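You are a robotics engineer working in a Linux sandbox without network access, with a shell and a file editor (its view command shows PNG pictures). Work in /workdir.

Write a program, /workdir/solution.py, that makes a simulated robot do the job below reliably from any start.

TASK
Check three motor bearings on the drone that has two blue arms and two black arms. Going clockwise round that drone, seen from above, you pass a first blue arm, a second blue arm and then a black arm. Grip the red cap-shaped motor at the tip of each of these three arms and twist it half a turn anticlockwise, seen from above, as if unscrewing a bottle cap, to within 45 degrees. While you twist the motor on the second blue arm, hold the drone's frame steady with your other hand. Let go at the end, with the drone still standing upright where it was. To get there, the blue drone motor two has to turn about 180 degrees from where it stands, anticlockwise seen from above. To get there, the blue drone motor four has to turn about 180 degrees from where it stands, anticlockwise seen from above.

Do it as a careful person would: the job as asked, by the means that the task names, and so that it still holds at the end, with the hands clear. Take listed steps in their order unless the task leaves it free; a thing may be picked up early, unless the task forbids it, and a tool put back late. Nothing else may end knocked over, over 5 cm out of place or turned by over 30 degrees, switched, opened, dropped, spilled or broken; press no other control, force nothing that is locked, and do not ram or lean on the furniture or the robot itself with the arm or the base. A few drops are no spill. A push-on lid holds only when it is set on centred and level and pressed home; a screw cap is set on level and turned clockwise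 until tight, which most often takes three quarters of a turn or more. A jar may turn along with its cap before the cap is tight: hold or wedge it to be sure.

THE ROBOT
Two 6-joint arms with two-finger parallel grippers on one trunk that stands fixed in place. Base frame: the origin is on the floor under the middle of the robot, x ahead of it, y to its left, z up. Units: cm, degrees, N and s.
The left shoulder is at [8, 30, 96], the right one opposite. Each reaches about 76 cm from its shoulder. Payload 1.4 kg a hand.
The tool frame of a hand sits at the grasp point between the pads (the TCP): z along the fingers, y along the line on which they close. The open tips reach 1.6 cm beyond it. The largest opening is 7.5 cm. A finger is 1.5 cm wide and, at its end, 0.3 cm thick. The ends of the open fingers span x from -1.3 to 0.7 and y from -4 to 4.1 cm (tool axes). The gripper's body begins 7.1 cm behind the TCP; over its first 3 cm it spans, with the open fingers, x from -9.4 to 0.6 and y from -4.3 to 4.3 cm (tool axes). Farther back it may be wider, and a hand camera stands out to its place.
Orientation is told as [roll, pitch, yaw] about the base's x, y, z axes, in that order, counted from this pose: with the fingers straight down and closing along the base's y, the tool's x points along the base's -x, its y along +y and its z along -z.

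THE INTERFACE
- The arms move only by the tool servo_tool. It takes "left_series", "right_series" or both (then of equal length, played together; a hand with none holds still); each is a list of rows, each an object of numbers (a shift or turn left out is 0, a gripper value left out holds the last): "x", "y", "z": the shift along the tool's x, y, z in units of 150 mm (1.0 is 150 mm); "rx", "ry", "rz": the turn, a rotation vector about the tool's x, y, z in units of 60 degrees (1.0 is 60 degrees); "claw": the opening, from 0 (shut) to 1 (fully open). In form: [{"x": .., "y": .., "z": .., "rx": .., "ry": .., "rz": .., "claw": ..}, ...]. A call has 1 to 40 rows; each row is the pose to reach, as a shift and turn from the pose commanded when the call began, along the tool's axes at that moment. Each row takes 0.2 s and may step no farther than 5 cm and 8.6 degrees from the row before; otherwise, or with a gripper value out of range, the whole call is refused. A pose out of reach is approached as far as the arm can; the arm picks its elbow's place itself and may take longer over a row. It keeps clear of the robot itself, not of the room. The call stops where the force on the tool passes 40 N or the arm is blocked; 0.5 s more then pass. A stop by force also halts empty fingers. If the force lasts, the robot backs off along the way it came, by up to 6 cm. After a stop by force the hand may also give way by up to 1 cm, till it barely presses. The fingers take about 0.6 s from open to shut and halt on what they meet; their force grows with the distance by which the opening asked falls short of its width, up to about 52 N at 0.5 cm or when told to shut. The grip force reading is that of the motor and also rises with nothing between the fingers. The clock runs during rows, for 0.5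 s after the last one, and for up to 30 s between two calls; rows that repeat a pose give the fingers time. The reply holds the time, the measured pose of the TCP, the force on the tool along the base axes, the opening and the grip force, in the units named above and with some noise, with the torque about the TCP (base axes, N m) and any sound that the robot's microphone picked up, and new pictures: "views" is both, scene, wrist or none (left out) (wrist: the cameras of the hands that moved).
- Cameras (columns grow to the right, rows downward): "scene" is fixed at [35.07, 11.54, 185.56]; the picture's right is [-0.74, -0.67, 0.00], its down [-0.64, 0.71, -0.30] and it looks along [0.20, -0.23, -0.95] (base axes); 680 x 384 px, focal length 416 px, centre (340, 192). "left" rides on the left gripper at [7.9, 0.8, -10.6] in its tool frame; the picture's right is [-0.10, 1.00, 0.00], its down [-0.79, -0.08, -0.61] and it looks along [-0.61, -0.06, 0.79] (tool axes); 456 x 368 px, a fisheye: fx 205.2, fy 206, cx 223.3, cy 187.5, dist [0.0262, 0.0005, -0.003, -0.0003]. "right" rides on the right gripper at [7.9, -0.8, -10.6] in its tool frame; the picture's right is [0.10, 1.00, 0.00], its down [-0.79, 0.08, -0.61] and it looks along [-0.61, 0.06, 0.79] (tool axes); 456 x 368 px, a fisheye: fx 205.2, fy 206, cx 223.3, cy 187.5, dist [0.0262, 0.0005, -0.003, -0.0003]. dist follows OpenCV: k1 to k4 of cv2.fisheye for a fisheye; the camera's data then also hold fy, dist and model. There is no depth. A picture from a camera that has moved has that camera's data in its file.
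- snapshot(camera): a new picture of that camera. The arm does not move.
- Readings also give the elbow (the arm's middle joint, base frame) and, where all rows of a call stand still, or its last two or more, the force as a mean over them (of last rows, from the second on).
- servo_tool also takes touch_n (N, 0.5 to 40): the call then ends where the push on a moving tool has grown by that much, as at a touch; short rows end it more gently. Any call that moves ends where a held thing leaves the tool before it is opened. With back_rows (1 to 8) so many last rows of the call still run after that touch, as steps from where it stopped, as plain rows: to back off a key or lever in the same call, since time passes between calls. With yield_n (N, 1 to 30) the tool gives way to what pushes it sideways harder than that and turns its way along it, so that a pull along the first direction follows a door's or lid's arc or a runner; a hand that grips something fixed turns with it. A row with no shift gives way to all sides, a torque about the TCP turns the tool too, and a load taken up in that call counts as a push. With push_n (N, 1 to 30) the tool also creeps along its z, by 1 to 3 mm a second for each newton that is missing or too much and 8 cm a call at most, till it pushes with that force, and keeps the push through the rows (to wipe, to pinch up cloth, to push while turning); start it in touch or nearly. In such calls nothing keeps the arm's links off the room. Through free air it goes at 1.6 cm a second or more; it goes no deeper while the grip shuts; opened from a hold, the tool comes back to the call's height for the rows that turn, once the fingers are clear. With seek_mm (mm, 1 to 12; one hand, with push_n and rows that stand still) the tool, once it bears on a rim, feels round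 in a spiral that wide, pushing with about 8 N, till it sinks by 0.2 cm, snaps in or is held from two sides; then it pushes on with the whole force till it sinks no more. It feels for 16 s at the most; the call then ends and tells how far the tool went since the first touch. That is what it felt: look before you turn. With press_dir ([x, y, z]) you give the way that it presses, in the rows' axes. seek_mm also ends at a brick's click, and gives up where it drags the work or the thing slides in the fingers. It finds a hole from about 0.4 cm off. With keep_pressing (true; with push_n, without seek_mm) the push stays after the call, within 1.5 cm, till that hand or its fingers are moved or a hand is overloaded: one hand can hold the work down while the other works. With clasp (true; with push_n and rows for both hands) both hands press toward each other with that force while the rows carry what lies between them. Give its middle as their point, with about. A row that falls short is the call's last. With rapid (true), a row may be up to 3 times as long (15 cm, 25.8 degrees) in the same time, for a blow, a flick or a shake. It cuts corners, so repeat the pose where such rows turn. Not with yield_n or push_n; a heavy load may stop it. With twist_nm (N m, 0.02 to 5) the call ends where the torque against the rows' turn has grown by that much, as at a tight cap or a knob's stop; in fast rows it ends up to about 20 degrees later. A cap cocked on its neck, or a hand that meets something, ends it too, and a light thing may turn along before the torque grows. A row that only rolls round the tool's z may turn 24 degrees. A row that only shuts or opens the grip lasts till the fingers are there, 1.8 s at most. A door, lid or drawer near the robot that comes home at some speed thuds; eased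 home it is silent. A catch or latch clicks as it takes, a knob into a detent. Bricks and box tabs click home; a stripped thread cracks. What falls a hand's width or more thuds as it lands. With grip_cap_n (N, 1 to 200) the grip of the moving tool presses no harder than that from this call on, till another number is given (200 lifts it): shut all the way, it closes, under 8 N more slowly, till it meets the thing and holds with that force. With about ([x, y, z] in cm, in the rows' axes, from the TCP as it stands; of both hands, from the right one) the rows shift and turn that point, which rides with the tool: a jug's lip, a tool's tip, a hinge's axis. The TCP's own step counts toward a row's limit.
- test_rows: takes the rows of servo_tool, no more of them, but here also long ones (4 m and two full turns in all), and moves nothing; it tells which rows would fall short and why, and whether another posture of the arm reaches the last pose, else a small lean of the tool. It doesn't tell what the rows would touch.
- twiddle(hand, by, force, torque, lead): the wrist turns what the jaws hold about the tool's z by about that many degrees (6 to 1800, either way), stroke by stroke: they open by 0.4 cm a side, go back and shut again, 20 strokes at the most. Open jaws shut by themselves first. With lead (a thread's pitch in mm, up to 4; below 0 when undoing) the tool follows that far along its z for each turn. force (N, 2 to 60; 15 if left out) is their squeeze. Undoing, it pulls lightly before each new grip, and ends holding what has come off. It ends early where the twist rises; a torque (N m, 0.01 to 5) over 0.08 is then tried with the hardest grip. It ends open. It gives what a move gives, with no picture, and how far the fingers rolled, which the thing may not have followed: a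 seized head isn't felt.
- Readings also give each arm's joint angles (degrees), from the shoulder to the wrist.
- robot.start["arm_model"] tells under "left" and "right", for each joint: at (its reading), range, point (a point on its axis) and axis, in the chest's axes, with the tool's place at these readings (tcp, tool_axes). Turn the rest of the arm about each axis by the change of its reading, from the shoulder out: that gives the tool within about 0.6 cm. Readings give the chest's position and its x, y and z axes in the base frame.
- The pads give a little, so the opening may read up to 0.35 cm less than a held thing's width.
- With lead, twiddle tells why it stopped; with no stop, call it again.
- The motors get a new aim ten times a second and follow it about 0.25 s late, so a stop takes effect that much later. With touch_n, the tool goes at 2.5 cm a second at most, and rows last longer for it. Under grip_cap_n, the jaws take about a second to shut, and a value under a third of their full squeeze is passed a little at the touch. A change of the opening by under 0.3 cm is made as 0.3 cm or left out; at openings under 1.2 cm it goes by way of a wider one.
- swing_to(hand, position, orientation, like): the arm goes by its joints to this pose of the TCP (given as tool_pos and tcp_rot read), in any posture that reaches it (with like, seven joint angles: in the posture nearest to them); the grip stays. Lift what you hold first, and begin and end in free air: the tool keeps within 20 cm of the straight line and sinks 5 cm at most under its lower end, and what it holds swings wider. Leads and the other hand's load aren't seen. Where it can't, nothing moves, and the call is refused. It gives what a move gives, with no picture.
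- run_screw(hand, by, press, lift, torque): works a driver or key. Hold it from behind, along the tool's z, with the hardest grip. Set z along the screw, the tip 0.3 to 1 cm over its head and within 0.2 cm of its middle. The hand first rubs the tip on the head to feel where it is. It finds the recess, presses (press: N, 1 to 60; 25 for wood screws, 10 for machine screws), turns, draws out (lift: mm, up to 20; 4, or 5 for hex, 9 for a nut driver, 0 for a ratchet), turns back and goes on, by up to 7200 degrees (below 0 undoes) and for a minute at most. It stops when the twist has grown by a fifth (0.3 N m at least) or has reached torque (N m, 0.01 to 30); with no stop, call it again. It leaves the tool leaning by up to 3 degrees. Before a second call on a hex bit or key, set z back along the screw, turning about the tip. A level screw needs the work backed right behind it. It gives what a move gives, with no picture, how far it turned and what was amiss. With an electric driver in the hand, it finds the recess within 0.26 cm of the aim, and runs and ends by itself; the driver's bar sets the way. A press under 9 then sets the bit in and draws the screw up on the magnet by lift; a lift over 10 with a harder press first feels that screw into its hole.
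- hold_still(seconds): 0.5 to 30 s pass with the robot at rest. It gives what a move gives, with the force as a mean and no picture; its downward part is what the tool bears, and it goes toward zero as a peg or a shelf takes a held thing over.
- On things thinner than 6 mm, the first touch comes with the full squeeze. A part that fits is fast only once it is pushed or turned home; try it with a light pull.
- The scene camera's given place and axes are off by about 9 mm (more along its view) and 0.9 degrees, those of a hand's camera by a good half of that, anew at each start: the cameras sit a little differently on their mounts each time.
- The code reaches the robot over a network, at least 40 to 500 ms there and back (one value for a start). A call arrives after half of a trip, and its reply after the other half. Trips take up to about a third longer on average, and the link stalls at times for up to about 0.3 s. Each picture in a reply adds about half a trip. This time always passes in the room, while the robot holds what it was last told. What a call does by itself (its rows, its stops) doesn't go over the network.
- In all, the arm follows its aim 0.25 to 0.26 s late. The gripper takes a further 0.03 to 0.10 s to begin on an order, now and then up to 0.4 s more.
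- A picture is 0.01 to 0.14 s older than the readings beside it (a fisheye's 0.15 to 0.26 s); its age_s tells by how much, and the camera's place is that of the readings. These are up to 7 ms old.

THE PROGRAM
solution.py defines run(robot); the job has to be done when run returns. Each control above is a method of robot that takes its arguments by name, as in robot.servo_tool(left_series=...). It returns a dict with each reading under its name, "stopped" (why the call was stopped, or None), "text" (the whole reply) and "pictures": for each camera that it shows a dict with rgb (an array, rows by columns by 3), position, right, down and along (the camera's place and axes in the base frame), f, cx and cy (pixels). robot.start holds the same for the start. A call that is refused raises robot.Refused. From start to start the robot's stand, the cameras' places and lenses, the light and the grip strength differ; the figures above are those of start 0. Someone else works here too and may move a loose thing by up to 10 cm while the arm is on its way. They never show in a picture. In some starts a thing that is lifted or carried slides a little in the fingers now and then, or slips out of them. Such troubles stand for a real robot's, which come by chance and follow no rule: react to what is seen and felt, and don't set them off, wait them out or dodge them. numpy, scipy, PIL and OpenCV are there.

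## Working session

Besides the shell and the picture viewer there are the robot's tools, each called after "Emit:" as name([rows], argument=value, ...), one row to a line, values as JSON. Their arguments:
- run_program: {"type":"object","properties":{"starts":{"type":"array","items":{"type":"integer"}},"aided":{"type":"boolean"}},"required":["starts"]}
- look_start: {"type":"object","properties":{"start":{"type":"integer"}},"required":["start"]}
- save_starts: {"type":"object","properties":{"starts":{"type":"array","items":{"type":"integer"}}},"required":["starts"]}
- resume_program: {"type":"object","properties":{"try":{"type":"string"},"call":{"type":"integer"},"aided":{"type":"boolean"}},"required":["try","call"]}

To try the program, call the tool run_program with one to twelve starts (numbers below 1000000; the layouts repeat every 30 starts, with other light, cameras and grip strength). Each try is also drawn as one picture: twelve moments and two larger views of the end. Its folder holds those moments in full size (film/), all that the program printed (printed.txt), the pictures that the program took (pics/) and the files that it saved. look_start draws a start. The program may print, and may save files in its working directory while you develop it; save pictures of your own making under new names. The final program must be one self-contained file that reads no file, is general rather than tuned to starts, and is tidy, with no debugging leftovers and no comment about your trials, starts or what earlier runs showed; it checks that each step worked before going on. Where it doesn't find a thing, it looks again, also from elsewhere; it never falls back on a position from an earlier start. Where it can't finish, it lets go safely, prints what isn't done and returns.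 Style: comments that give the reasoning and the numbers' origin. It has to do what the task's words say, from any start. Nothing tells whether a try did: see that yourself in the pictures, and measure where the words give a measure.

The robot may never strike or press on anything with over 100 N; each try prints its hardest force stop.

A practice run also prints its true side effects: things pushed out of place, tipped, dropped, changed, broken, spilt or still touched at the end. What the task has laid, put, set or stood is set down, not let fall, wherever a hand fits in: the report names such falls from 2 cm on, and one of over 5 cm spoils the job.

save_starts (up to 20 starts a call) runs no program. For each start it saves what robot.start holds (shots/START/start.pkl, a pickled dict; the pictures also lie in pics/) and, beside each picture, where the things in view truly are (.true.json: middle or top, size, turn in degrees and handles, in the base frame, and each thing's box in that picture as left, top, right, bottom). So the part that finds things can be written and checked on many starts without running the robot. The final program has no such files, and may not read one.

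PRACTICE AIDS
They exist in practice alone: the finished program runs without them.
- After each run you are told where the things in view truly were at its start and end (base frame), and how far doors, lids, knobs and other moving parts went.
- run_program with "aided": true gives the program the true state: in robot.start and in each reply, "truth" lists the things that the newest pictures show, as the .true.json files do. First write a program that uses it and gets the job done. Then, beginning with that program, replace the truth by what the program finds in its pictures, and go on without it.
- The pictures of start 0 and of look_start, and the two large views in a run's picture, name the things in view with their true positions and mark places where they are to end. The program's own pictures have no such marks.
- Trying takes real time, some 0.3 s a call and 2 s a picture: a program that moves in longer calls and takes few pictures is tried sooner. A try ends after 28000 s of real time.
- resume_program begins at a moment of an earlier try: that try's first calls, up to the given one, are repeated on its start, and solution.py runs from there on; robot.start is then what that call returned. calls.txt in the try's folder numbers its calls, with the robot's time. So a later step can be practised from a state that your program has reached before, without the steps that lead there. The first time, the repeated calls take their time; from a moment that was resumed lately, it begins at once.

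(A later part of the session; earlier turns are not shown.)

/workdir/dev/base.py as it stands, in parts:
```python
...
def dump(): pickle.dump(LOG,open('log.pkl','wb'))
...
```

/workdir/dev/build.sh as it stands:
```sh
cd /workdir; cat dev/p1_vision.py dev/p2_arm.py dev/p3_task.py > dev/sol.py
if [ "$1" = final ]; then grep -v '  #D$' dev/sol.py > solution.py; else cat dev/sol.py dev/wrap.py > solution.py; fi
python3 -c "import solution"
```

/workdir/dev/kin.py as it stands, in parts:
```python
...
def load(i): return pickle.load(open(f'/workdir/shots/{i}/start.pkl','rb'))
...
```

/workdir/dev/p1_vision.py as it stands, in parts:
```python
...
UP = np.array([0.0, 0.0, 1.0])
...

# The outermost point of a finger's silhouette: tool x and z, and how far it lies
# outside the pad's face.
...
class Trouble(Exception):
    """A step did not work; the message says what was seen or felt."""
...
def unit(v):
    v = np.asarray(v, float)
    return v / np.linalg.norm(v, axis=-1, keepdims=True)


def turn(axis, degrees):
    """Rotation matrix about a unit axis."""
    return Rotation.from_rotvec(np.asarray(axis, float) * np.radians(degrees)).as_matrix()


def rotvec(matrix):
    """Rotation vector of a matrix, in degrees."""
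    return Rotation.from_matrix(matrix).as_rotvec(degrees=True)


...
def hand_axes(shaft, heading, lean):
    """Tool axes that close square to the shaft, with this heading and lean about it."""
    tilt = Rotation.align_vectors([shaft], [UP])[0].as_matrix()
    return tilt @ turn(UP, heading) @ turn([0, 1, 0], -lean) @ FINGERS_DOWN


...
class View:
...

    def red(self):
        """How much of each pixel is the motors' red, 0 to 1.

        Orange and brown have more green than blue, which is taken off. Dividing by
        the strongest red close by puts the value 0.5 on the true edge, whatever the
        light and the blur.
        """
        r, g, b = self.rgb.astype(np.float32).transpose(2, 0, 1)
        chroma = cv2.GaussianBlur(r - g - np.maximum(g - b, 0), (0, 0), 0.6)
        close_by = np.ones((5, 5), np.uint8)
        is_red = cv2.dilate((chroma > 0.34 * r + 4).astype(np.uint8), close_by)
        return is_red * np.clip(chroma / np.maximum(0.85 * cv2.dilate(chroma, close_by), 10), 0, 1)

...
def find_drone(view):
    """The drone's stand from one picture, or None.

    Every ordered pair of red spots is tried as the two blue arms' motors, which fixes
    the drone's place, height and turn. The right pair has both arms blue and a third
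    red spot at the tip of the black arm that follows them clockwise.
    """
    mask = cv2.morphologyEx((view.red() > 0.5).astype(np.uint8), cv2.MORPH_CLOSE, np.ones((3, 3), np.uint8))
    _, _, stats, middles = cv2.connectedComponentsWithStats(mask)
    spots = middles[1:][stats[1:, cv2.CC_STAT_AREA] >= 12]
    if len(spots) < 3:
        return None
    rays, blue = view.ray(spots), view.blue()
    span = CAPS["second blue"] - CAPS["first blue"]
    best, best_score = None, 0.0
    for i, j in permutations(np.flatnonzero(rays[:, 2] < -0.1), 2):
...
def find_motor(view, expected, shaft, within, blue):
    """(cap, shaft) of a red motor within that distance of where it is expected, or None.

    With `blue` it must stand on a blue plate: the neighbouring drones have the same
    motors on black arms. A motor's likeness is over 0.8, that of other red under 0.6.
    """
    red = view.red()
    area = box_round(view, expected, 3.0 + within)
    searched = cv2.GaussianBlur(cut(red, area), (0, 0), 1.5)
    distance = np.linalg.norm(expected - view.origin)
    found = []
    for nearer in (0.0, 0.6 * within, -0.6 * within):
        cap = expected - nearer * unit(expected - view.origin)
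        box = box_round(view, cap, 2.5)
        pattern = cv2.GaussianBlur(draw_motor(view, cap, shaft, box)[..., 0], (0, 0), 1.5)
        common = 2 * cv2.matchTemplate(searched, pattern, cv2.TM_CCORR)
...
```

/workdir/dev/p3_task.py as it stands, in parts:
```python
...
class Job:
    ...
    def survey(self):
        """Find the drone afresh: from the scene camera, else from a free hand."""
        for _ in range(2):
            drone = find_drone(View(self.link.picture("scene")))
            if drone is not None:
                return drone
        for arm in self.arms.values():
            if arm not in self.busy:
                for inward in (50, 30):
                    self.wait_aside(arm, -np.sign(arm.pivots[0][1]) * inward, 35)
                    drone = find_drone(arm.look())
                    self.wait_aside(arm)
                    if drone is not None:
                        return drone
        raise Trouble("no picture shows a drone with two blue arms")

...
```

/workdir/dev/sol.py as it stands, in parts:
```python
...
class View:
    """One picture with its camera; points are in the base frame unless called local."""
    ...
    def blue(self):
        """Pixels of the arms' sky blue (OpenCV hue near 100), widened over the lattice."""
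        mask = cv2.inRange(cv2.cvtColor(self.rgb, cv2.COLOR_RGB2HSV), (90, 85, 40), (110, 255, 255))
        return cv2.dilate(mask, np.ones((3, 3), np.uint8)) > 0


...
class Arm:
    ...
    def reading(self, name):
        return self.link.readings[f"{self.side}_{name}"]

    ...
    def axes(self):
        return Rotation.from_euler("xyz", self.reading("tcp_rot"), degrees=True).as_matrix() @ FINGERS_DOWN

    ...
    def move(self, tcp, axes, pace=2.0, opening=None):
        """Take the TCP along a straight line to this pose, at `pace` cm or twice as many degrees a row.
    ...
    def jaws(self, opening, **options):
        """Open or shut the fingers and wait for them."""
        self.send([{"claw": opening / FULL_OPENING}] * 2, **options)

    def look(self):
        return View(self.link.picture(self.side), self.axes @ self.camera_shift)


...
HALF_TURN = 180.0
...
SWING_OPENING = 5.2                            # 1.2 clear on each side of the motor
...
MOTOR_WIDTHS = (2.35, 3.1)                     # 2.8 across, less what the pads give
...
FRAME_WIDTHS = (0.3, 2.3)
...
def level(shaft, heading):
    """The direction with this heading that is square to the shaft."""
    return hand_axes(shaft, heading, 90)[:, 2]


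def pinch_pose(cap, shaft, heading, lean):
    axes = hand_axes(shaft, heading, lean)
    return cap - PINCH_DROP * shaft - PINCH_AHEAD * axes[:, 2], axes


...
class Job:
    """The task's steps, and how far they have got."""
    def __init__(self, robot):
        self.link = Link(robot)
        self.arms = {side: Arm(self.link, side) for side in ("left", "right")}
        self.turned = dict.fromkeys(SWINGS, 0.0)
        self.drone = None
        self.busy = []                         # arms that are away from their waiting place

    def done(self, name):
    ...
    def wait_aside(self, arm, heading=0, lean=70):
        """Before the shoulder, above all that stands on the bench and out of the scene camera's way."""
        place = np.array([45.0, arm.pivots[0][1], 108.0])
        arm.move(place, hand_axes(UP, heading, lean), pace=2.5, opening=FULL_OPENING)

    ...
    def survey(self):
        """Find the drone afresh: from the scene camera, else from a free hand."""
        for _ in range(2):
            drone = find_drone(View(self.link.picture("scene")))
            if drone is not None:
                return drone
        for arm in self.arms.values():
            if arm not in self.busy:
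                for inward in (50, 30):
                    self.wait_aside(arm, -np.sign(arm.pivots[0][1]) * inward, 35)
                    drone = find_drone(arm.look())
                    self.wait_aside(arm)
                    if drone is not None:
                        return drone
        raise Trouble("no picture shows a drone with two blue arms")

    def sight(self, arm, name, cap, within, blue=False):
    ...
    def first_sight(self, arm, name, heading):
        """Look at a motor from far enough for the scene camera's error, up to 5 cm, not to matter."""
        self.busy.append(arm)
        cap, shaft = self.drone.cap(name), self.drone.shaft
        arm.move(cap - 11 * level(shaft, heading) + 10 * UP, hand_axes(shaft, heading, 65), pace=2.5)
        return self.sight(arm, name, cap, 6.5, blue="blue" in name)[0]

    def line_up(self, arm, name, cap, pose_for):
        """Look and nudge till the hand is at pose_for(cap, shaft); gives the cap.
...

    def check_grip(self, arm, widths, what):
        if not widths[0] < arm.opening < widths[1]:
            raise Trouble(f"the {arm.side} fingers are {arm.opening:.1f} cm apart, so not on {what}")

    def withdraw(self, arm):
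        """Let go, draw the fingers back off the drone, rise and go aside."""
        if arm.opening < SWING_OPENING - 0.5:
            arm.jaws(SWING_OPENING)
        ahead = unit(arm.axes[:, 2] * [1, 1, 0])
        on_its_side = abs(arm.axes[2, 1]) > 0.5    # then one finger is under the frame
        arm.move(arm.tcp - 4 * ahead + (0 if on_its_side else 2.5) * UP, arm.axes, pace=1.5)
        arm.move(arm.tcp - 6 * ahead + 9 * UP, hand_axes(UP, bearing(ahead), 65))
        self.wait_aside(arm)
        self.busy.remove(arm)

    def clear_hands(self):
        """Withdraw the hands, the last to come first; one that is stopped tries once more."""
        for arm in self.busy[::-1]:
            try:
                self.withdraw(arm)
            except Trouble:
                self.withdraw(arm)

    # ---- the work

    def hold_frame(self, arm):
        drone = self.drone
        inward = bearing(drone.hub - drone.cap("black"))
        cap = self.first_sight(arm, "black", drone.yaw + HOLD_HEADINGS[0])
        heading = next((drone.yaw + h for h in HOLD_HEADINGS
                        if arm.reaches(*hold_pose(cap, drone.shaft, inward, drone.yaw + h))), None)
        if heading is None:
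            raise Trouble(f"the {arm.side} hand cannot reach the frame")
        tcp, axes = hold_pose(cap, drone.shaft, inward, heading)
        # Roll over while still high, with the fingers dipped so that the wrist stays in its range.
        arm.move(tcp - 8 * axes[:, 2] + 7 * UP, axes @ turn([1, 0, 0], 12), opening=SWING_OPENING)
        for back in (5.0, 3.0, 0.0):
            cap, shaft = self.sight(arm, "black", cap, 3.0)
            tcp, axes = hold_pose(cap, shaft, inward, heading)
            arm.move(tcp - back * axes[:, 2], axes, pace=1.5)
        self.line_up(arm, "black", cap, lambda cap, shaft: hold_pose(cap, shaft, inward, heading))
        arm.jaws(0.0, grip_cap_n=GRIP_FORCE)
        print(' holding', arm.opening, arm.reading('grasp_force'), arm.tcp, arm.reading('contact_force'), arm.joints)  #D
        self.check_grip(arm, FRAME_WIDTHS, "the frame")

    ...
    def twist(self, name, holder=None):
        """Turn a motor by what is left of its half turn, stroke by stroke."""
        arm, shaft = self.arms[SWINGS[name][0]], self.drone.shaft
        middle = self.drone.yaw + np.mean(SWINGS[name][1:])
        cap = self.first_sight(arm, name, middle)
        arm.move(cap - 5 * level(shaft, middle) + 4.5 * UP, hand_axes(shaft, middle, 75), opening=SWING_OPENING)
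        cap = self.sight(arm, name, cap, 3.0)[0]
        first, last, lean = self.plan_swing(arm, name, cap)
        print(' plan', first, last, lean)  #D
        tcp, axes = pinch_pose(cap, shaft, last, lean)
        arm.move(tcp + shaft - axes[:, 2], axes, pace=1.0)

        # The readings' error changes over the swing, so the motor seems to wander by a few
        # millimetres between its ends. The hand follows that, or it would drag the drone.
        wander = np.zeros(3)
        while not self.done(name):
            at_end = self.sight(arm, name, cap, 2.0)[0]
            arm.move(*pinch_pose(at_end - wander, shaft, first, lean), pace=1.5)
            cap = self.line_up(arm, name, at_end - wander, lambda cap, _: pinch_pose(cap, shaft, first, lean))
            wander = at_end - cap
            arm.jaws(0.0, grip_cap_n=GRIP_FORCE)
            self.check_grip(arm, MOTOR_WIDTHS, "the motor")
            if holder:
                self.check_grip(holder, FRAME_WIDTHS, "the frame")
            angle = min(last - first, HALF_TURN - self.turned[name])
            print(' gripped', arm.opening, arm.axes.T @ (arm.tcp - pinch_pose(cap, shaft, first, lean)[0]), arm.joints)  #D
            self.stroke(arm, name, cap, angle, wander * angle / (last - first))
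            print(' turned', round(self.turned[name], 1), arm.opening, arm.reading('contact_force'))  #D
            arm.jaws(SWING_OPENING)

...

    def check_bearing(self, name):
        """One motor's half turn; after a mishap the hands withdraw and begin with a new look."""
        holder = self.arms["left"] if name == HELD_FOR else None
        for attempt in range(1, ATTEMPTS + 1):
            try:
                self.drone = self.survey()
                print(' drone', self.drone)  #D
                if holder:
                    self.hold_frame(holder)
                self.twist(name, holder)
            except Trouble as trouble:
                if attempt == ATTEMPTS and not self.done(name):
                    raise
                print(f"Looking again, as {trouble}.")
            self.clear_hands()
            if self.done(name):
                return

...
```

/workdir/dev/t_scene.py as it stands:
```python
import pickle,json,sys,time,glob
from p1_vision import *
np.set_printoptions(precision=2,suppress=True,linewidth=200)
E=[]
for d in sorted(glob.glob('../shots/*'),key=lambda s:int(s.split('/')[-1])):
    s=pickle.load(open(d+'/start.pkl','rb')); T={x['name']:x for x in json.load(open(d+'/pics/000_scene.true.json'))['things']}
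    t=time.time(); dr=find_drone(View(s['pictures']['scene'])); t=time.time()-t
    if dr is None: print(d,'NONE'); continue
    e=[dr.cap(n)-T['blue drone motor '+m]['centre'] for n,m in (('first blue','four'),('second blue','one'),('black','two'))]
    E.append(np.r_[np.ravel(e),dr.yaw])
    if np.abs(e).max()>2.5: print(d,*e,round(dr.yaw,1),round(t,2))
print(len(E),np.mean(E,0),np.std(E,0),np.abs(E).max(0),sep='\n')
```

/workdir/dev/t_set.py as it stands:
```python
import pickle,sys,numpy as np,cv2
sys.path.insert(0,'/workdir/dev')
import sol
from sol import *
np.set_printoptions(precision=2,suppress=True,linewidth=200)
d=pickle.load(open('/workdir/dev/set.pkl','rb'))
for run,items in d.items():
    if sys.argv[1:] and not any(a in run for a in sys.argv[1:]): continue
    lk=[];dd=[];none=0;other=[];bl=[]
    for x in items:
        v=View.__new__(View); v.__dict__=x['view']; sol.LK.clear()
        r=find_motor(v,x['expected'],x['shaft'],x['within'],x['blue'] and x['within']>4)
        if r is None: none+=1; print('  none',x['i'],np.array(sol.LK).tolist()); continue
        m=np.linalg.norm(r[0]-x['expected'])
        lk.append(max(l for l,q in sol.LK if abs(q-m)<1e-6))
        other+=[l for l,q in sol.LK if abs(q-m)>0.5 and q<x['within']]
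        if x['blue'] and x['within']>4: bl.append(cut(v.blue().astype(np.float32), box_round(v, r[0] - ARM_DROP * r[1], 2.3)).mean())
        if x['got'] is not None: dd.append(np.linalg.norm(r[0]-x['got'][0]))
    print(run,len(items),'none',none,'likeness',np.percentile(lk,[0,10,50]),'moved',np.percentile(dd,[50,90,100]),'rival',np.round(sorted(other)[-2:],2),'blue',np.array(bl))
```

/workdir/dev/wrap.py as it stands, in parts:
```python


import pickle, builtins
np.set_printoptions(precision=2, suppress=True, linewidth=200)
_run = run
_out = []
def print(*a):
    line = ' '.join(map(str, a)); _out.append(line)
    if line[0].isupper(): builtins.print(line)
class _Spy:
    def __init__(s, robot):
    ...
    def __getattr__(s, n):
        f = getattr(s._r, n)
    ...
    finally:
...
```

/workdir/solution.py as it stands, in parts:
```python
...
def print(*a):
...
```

View /tmp/a.png

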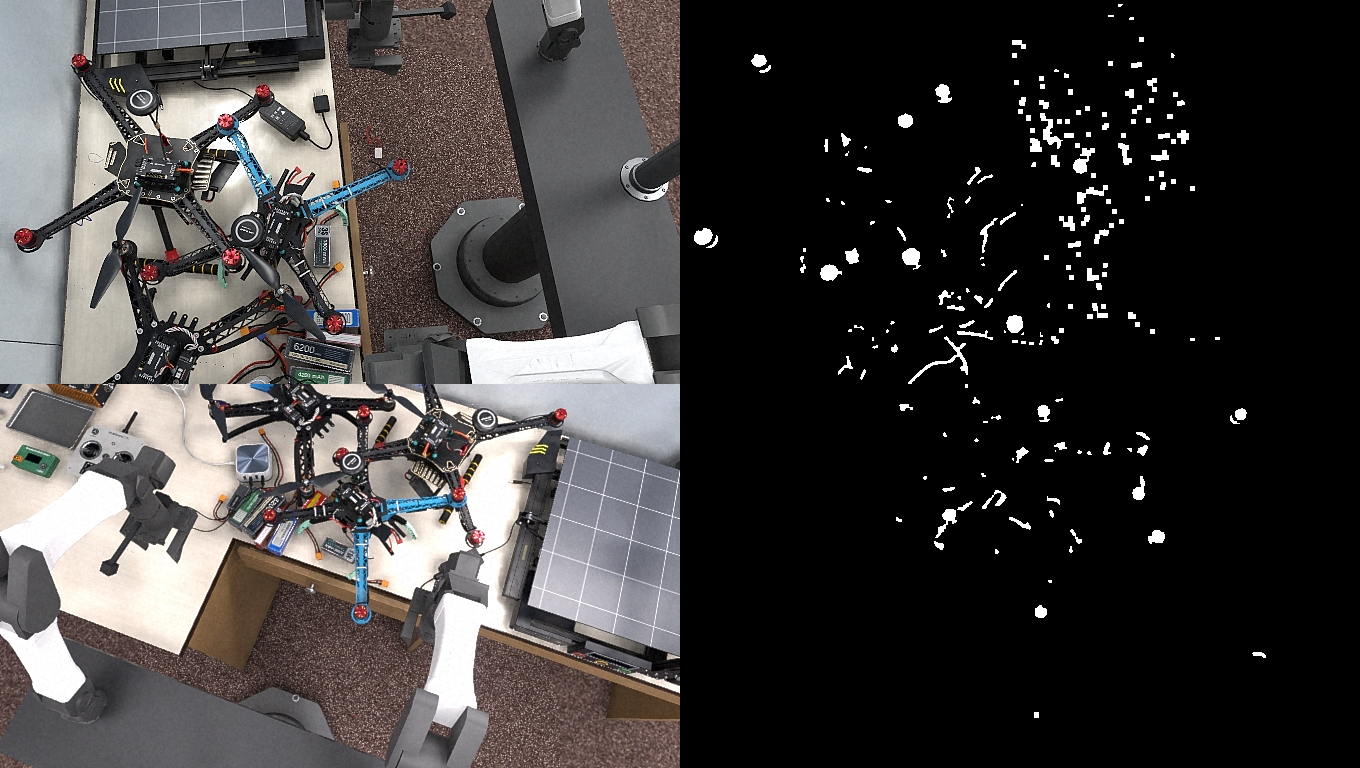

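```bash
cd /workdir; python3 - <<'E'
s=open('dev/p1_vision.py').read()
s=s.replace("def red(self):","def red(self, faintest):").replace("(chroma > 0.34 * r + 4)","(chroma > 0.35 * r + faintest)")
s=s.replace("(view.red() > 0.5)","(view.red(RED_IN_LIGHT) > 0.5)").replace("    red = view.red()\n","    red = view.red(RED_IN_SHADE)\n")
s=s.replace("""# The outermost point""","""# The least redness that counts, in grey levels: caps seen from above are lit and must
# stand out from a reddish floor; seen from below they lie in shade.
RED_IN_LIGHT, RED_IN_SHADE = 10, 4

# The outermost point""")
s=s.replace("    tilt = Rotation.align_vectors([shaft], [UP])[0].as_matrix()\n","    tilt = Rotation.from_rotvec(np.cross(UP, shaft)).as_matrix()    # a small angle equals its sine\n")
open('dev/p1_vision.py','w').write(s)

s=open('dev/p3_task.py').read()
s=s.replace("        self.busy = []                         # arms that are away from their waiting place\n",
            "        self.lookouts = {}                     # for each arm at work, the pose by which it came in\n")
s=s.replace("""        for arm in self.arms.values():
            if arm not in self.busy:
                for inward in (50, 30):
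                    self.wait_aside(arm, -np.sign(arm.pivots[0][1]) * inward, 35)
                    drone = find_drone(arm.look())
                    self.wait_aside(arm)
                    if drone is not None:
                        return drone
""","""        for inward in (50, 30):
            for arm in self.arms.values():
                self.wait_aside(arm, -np.sign(arm.pivots[0][1]) * inward, 35)
                drone = find_drone(arm.look())
                self.wait_aside(arm)
                if drone is not None:
                    return drone
""")
s=s.replace("""        self.busy.append(arm)
        cap, shaft = self.drone.cap(name), self.drone.shaft
        arm.move(cap - 11 * level(shaft, heading) + 10 * UP, hand_axes(shaft, heading, 65), pace=2.5)
""","""        cap, shaft = self.drone.cap(name), self.drone.shaft
        lookout = cap - 11 * level(shaft, heading) + 10 * UP, hand_axes(shaft, heading, 65)
        arm.move(*lookout, pace=2.5)
        self.lookouts[arm] = lookout
""")
a=s.index("    def withdraw("); b=s.index("    # ---- the work")
s=s[:a]+'''    def withdraw(self, arm):
        """Let go, draw the fingers back off the drone and leave by the way the hand came."""
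        if arm.opening < SWING_OPENING - 0.5:
            arm.jaws(SWING_OPENING)
        if np.linalg.norm(arm.tcp - self.lookouts[arm][0]) > 3:
            on_its_side = abs(arm.axes[2, 1]) > 0.5    # then one finger is under the frame
            back = -4 * unit(arm.axes[:, 2] * [1, 1, 0]) + (0 if on_its_side else 2.5) * UP
            arm.move(arm.tcp + back, arm.axes, pace=1.5)
            arm.move(*self.lookouts[arm])
        del self.lookouts[arm]

    def clear_hands(self):
        """Take the hands aside, the last to come first; one that is stopped tries once more."""
        for arm in list(self.lookouts)[::-1]:
            try:
                self.withdraw(arm)
            except Trouble:
                self.withdraw(arm)
            self.wait_aside(arm)

'''+s[b:]
a=s.index("            self.check_grip(arm, MOTOR_WIDTHS, \"the motor\")\n            if holder"); b=s.index("    def check_bearing")
s=s[:a]+'''            self.check_grips(arm, holder)
            angle = min(last - first, HALF_TURN - self.turned[name])
            print(' gripped', arm.opening, arm.axes.T @ (arm.tcp - pinch_pose(cap, shaft, first, lean)[0]), arm.joints)  #D
            self.stroke(arm, name, cap, angle, wander * angle / (last - first))
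            print(' turned', round(self.turned[name], 1), arm.opening, arm.reading('contact_force'))  #D
            self.check_grips(arm, holder)
            arm.jaws(SWING_OPENING)

    def stroke(self, arm, name, cap, angle, wander):
        """Swing the hand about the gripped motor and count what the readings say it turned.

        A call ends early where the motor leaves the fingers, so the count holds then too.
        """
        before, swing = arm.axes, turn(self.drone.shaft, angle)
        try:
            arm.move(cap + wander + swing @ (arm.tcp - cap), swing @ before, pace=1.5)
        finally:
            swept = rotvec(arm.axes @ before.T) @ self.drone.shaft
            self.turned[name] += swept
        if swept < angle / 3:
            raise Trouble(f"the motor on the {name} arm does not turn")

'''+s[b:]
a=s.index("    def check_grip("); b=s.index("    def withdraw(")
s=s[:a]+'''    @staticmethod
    def check_grips(twister, holder):
        """The openings must be the widths of what the hands are to hold; either may be None."""
        for arm, widths, what in ((twister, MOTOR_WIDTHS, "the motor"), (holder, FRAME_WIDTHS, "the frame")):
            if arm and not widths[0] < arm.opening < widths[1]:
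                raise Trouble(f"the {arm.side} fingers are {arm.opening:.1f} cm apart, so not on {what}")

'''+s[b:]
s=s.replace('self.check_grip(arm, FRAME_WIDTHS, "the frame")','self.check_grips(None, arm)')
open('dev/p3_task.py','w').write(s)
E
sh dev/build.sh; cd dev; python3 t_scene.py | tail -4; python3 t_set.py start4 start8
cd ..; cat dev/sol.py > solution.py; cat >> solution.py <<'E'

import pickle
def run(robot):
    job = Job(robot); out = []
    np.set_printoptions(precision=1, suppress=True)
    for arm in job.arms.values():
        job.wait_aside(arm)
    for arm in job.arms.values():
        for inward, lean in ((50, 35), (30, 35), (40, 20), (55, 20)):
            try:
                job.wait_aside(arm, -np.sign(arm.pivots[0][1]) * inward, lean)
            except Trouble as t:
                print(arm.side, inward, lean, t); continue
            v = arm.look(); out.append((arm.side, inward, lean, v.__dict__))
            d = find_drone(v)
            print(arm.side, inward, lean, d and (d.hub, round(float(d.yaw))))
        job.wait_aside(arm)
    pickle.dump(out, open('look.pkl', 'wb'))
E
```

```text
40
[-0.28 -0.02  0.92 -0.27  0.01  0.92 -0.25 -0.    0.92 -0.06]
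[1.02 1.   1.32 1.01 1.   1.32 1.03 1.   1.32 0.38]
[2.37 2.45 3.9  2.31 2.51 3.9  2.18 2.48 3.9  1.05]
009_start4 26 none 0 likeness [0.84 0.85 0.92] moved [0.08 0.22 0.45] rival [0.54 0.55] blue [0.36 0.34 0.35 0.34]
009_start8 52 none 0 likeness [0.9  0.92 0.94] moved [0.06 0.17 0.77] rival [0.54 0.6 ] blue [0.36 0.41]
```

Emit:
run_program(starts=[4,9], aided=true)

```text
start 4: the program ran to its end; ended at 24 s after 12 calls; force stops 0; side effects: none; picture: runs/010_start4/film.png
truly, at the start (base frame, cm): blue-armed drone middle [69.4, -2.8, 88.0], turned -90.0 degrees; blue drone motor one middle [46.7, -10.1, 90.8], turned to -0.0 degrees (shut 0.0, open 360.0); blue drone motor two middle [61.0, 16.2, 88.2], turned to 0.0 degrees (shut 0.0, open 360.0); blue drone motor four middle [77.7, -21.4, 92.7], turned to -0.0 degrees (shut 0.0, open 360.0); long usb cable middle [59.8, 33.1, 77.9]; two-pin plug middle [60.0, -32.7, 76.7], turned -86.0 degrees; adapter cord middle [60.0, -24.4, 76.6]; small battery red lead middle [61.5, 31.4, 76.4]; small battery black lead middle [61.9, 31.3, 76.5]; short usb cable middle [62.8, 32.3, 77.5]; long cable small plug middle [55.0, 48.9, 76.3], turned 0.0 degrees; slim battery middle [61.6, 17.9, 77.7], turned 168.0 degrees; short cable small plug middle [59.0, 45.9, 76.3], turned 0.0 degrees; green-label battery middle [64.8, 25.2, 77.5], turned 168.0 degrees; grey battery plug middle [58.3, -12.6, 76.4], turned -177.0 degrees; small battery plug middle [65.5, 32.8, 76.4], turned -96.0 degrees
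truly, at the end (base frame, cm): blue-armed drone middle [69.4, -2.8, 88.0], turned -90.0 degrees; blue drone motor one middle [46.7, -10.1, 90.8], turned to -0.0 degrees (shut 0.0, open 360.0); blue drone motor two middle [61.0, 16.2, 88.2], turned to 0.0 degrees (shut 0.0, open 360.0); blue drone motor four middle [77.7, -21.4, 92.7], turned to -0.0 degrees (shut 0.0, open 360.0); long usb cable middle [59.8, 33.1, 77.9]; skid drone motor three middle [70.9, -28.2, 90.1], turned to 0.0 degrees (shut 0.0, open 360.0); short usb cable middle [62.8, 32.3, 77.5]; small battery red lead middle [61.5, 31.4, 76.4]; small battery black lead middle [61.9, 31.3, 76.5]; silver-nut propeller middle [69.4, 10.5, 92.2], turned -90.0 degrees; green-label battery middle [64.8, 25.2, 77.5], turned 168.0 degrees; slim battery middle [61.6, 17.9, 77.7], turned 168.0 degrees; black drone motor one middle [69.4, 10.5, 90.0], turned to -0.0 degrees (shut 0.0, open 360.0); big battery middle [64.5, 20.6, 77.8], turned 162.0 degrees; two-pin plug middle [60.0, -32.7, 76.7], turned -86.0 degrees; small battery plug middle [65.5, 32.8, 76.4], turned -96.0 degrees
truly, parts that move: blue drone motor one turns from 0 (shut) to 360 (open) degrees: -0 at the start, -0 to -0 on the way, -0 at the end; blue drone motor two turns from 0 (shut) to 360 (open) degrees: 0 at the start, 0 to 0 on the way, 0 at the end; blue drone motor four turns from 0 (shut) to 360 (open) degrees: -0 at the start, -0 to -0 on the way, -0 at the end; skid drone motor three turns from 0 (shut) to 360 (open) degrees: 0 at the start, 0 to 0 on the way, 0 at the end; black drone motor one turns from 0 (shut) to 360 (open) degrees: -0 at the start, -0 to -0 on the way, -0 at the end
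left 50 35 None
left 30 35 None
left 40 20 the left arm cannot reach [ 45.  30. 108.]
left 55 20 the left arm cannot reach [ 45.  30. 108.]
right 50 35 None
right 30 35 (array([68.4, -2.8, 92. ]), 3)
right 40 20 the right arm cannot reach [ 45. -30. 108.]
right 55 20 the right arm cannot reach [ 45. -30. 108.]

start 9: the program ran to its end; ended at 27 s after 12 calls; force stops 0; side effects: none; picture: runs/010_start9/film.png
truly, at the start (base frame, cm): blue-armed drone middle [64.4, 2.2, 88.0], turned -90.0 degrees; blue drone motor one middle [41.7, -5.1, 90.8], turned to -0.0 degrees (shut 0.0, open 360.0); blue drone motor two middle [56.0, 21.2, 88.2], turned to 0.0 degrees (shut 0.0, open 360.0); blue drone motor four middle [72.7, -16.4, 92.7], turned to -0.0 degrees (shut 0.0, open 360.0); two-pin plug middle [55.0, -27.7, 76.7], turned -86.0 degrees; long usb cable middle [54.8, 38.1, 77.9]; slim battery middle [56.6, 22.9, 77.7], turned 168.0 degrees; small battery red lead middle [56.5, 36.4, 76.4]; small battery black lead middle [56.9, 36.3, 76.5]; adapter cord middle [55.0, -19.4, 76.6]; short usb cable middle [57.8, 37.3, 77.5]; big battery middle [59.5, 25.6, 77.8], turned 162.0 degrees; green-label battery middle [59.8, 30.2, 77.5], turned 168.0 degrees; blue battery middle [57.0, 19.4, 77.3], turned 176.0 degrees; small battery middle [61.7, 33.7, 77.0], turned 174.0 degrees; small battery plug middle [60.5, 37.8, 76.4], turned -96.0 degrees
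truly, at the end (base frame, cm): blue-armed drone middle [64.4, 2.2, 88.0], turned -90.0 degrees; blue drone motor one middle [41.7, -5.1, 90.8], turned to -0.0 degrees (shut 0.0, open 360.0); blue drone motor two middle [56.0, 21.2, 88.2], turned to 0.0 degrees (shut 0.0, open 360.0); blue drone motor four middle [72.7, -16.4, 92.7], turned to -0.0 degrees (shut 0.0, open 360.0); skid drone motor three middle [65.9, -23.2, 90.1], turned to 0.0 degrees (shut 0.0, open 360.0); silver-nut propeller middle [64.4, 15.5, 92.2], turned -90.0 degrees; black drone motor one middle [64.4, 15.5, 90.0], turned to -0.0 degrees (shut 0.0, open 360.0); two-pin plug middle [55.0, -27.7, 76.7], turned -86.0 degrees; long usb cable middle [54.8, 38.1, 77.9]; slim battery middle [56.6, 22.9, 77.7], turned 168.0 degrees; big battery middle [59.5, 25.6, 77.8], turned 162.0 degrees; short usb cable middle [57.8, 37.3, 77.5]; green-label battery middle [59.8, 30.2, 77.5], turned 168.0 degrees; adapter cord middle [55.0, -19.4, 76.6]; small battery red lead middle [56.5, 36.4, 76.4]; small battery black lead middle [56.9, 36.3, 76.5]
truly, parts that move: blue drone motor one turns from 0 (shut) to 360 (open) degrees: -0 at the start, -0 to -0 on the way, -0 at the end; blue drone motor two turns from 0 (shut) to 360 (open) degrees: 0 at the start, 0 to 0 on the way, 0 at the end; blue drone motor four turns from 0 (shut) to 360 (open) degrees: -0 at the start, -0 to -0 on the way, -0 at the end; skid drone motor three turns from 0 (shut) to 360 (open) degrees: 0 at the start, 0 to 0 on the way, 0 at the end; printer power key slides from 0 (shut) to 2 (open) mm: -0 at the start, -0 to -0 on the way, -0 at the end; black drone motor one turns from 0 (shut) to 360 (open) degrees: -0 at the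 start, -0 to -0 on the way, -0 at the end; printer preheat key slides from 0 (shut) to 2 (open) mm: -0 at the start, -0 to -0 on the way, -0 at the end
left 50 35 (array([63.6,  2.5, 91.2]), -2)
left 30 35 (array([63.9,  1.5, 90.5]), -2)
left 40 20 the left arm cannot reach [ 45.  30. 108.]
left 55 20 the left arm cannot reach [ 45.  30. 108.]
right 50 35 (array([63.8,  3.8, 91.4]), 3)
right 30 35 (array([63.7,  3.5, 91.2]), 3)
right 40 20 the right arm cannot reach [ 45. -30. 108.]
right 55 20 the right arm cannot reach [ 45. -30. 108.]
```

```bash
cd /workdir/dev; python3 - <<'E'
import pickle,glob
import sol
from sol import *
out=[]
for s in (4,9):
  for side,inw,lean,d in pickle.load(open(f'../runs/010_start{s}/look.pkl','rb')):
    v=View.__new__(View); v.__dict__=d
    res=[]
    for f in (10,4):
        sol.RED_IN_LIGHT=f; r=find_drone(v); res.append(r and (r.hub.round(1),round(float(r.yaw))))
    print(s,side,inw,res)
    if s==4:
        m=np.dstack([v.red(10)*255,v.red(4)*255,v.blue()*255]).astype('uint8')
        out.append(np.vstack([v.rgb[::-1,::-1][120:],m[::-1,::-1][120:]]))
cv2.imwrite('/tmp/a.png',np.hstack(out)[...,::-1])
E
```

```text
4 left 50 [None, (array([67.5,  7.7, 95.4]), -9)]
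4 left 30 [None, None]
4 right 50 [None, None]
4 right 30 [(array([68.4, -2.8, 92. ]), 3), (array([68.4, -2.8, 92. ]), 3)]
9 left 50 [(array([63.6,  2.5, 91.2]), -2), (array([63.5,  2.6, 91.2]), -2)]
9 left 30 [(array([63.9,  1.5, 90.5]), -2), (array([63.9,  1.5, 90.5]), -2)]
9 right 50 [(array([63.8,  3.8, 91.4]), 3), (array([63.8,  3.8, 91.3]), 3)]
9 right 30 [(array([63.7,  3.5, 91.2]), 3), (array([63.8,  3.6, 91. ]), 3)]
```

View /tmp/a.png

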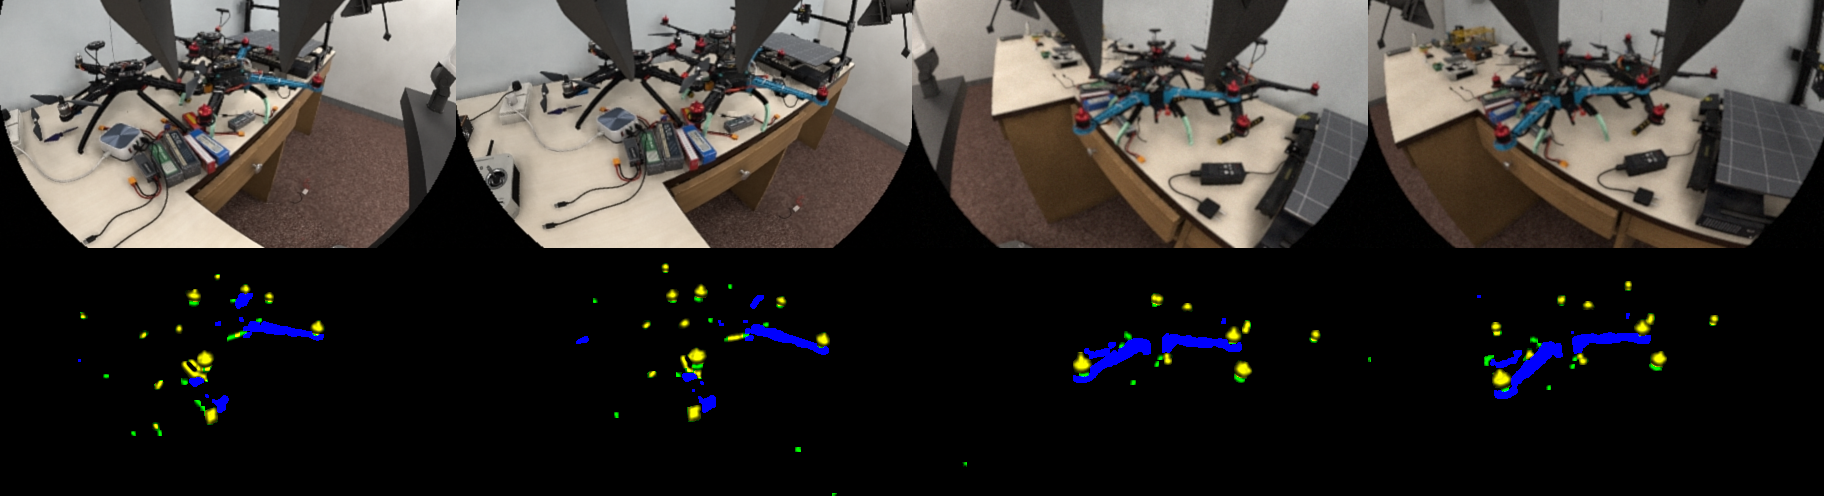

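```bash
cd /workdir; python3 - <<'E'
s=open('dev/p3_task.py').read()
a=s.index("        for inward in (50, 30):"); b=s.index('        raise Trouble("no picture shows')
s=s[:a]+'''        # Looking in from beside the drone; a finger may hide a motor, hence several headings.
        for side, heading in (("right", 30), ("right", 50), ("right", 15), ("left", -50), ("left", -30)):
            arm = self.arms[side]
            self.wait_aside(arm, heading, 35)
            drone = find_drone(arm.look())
            self.wait_aside(arm)
            if drone is not None:
                return drone
'''+s[b:]
s=s.replace("else from a free hand.","else from a hand's.")
open('dev/p3_task.py','w').write(s)
E
sh dev/build.sh
```

```text
(no output)
```

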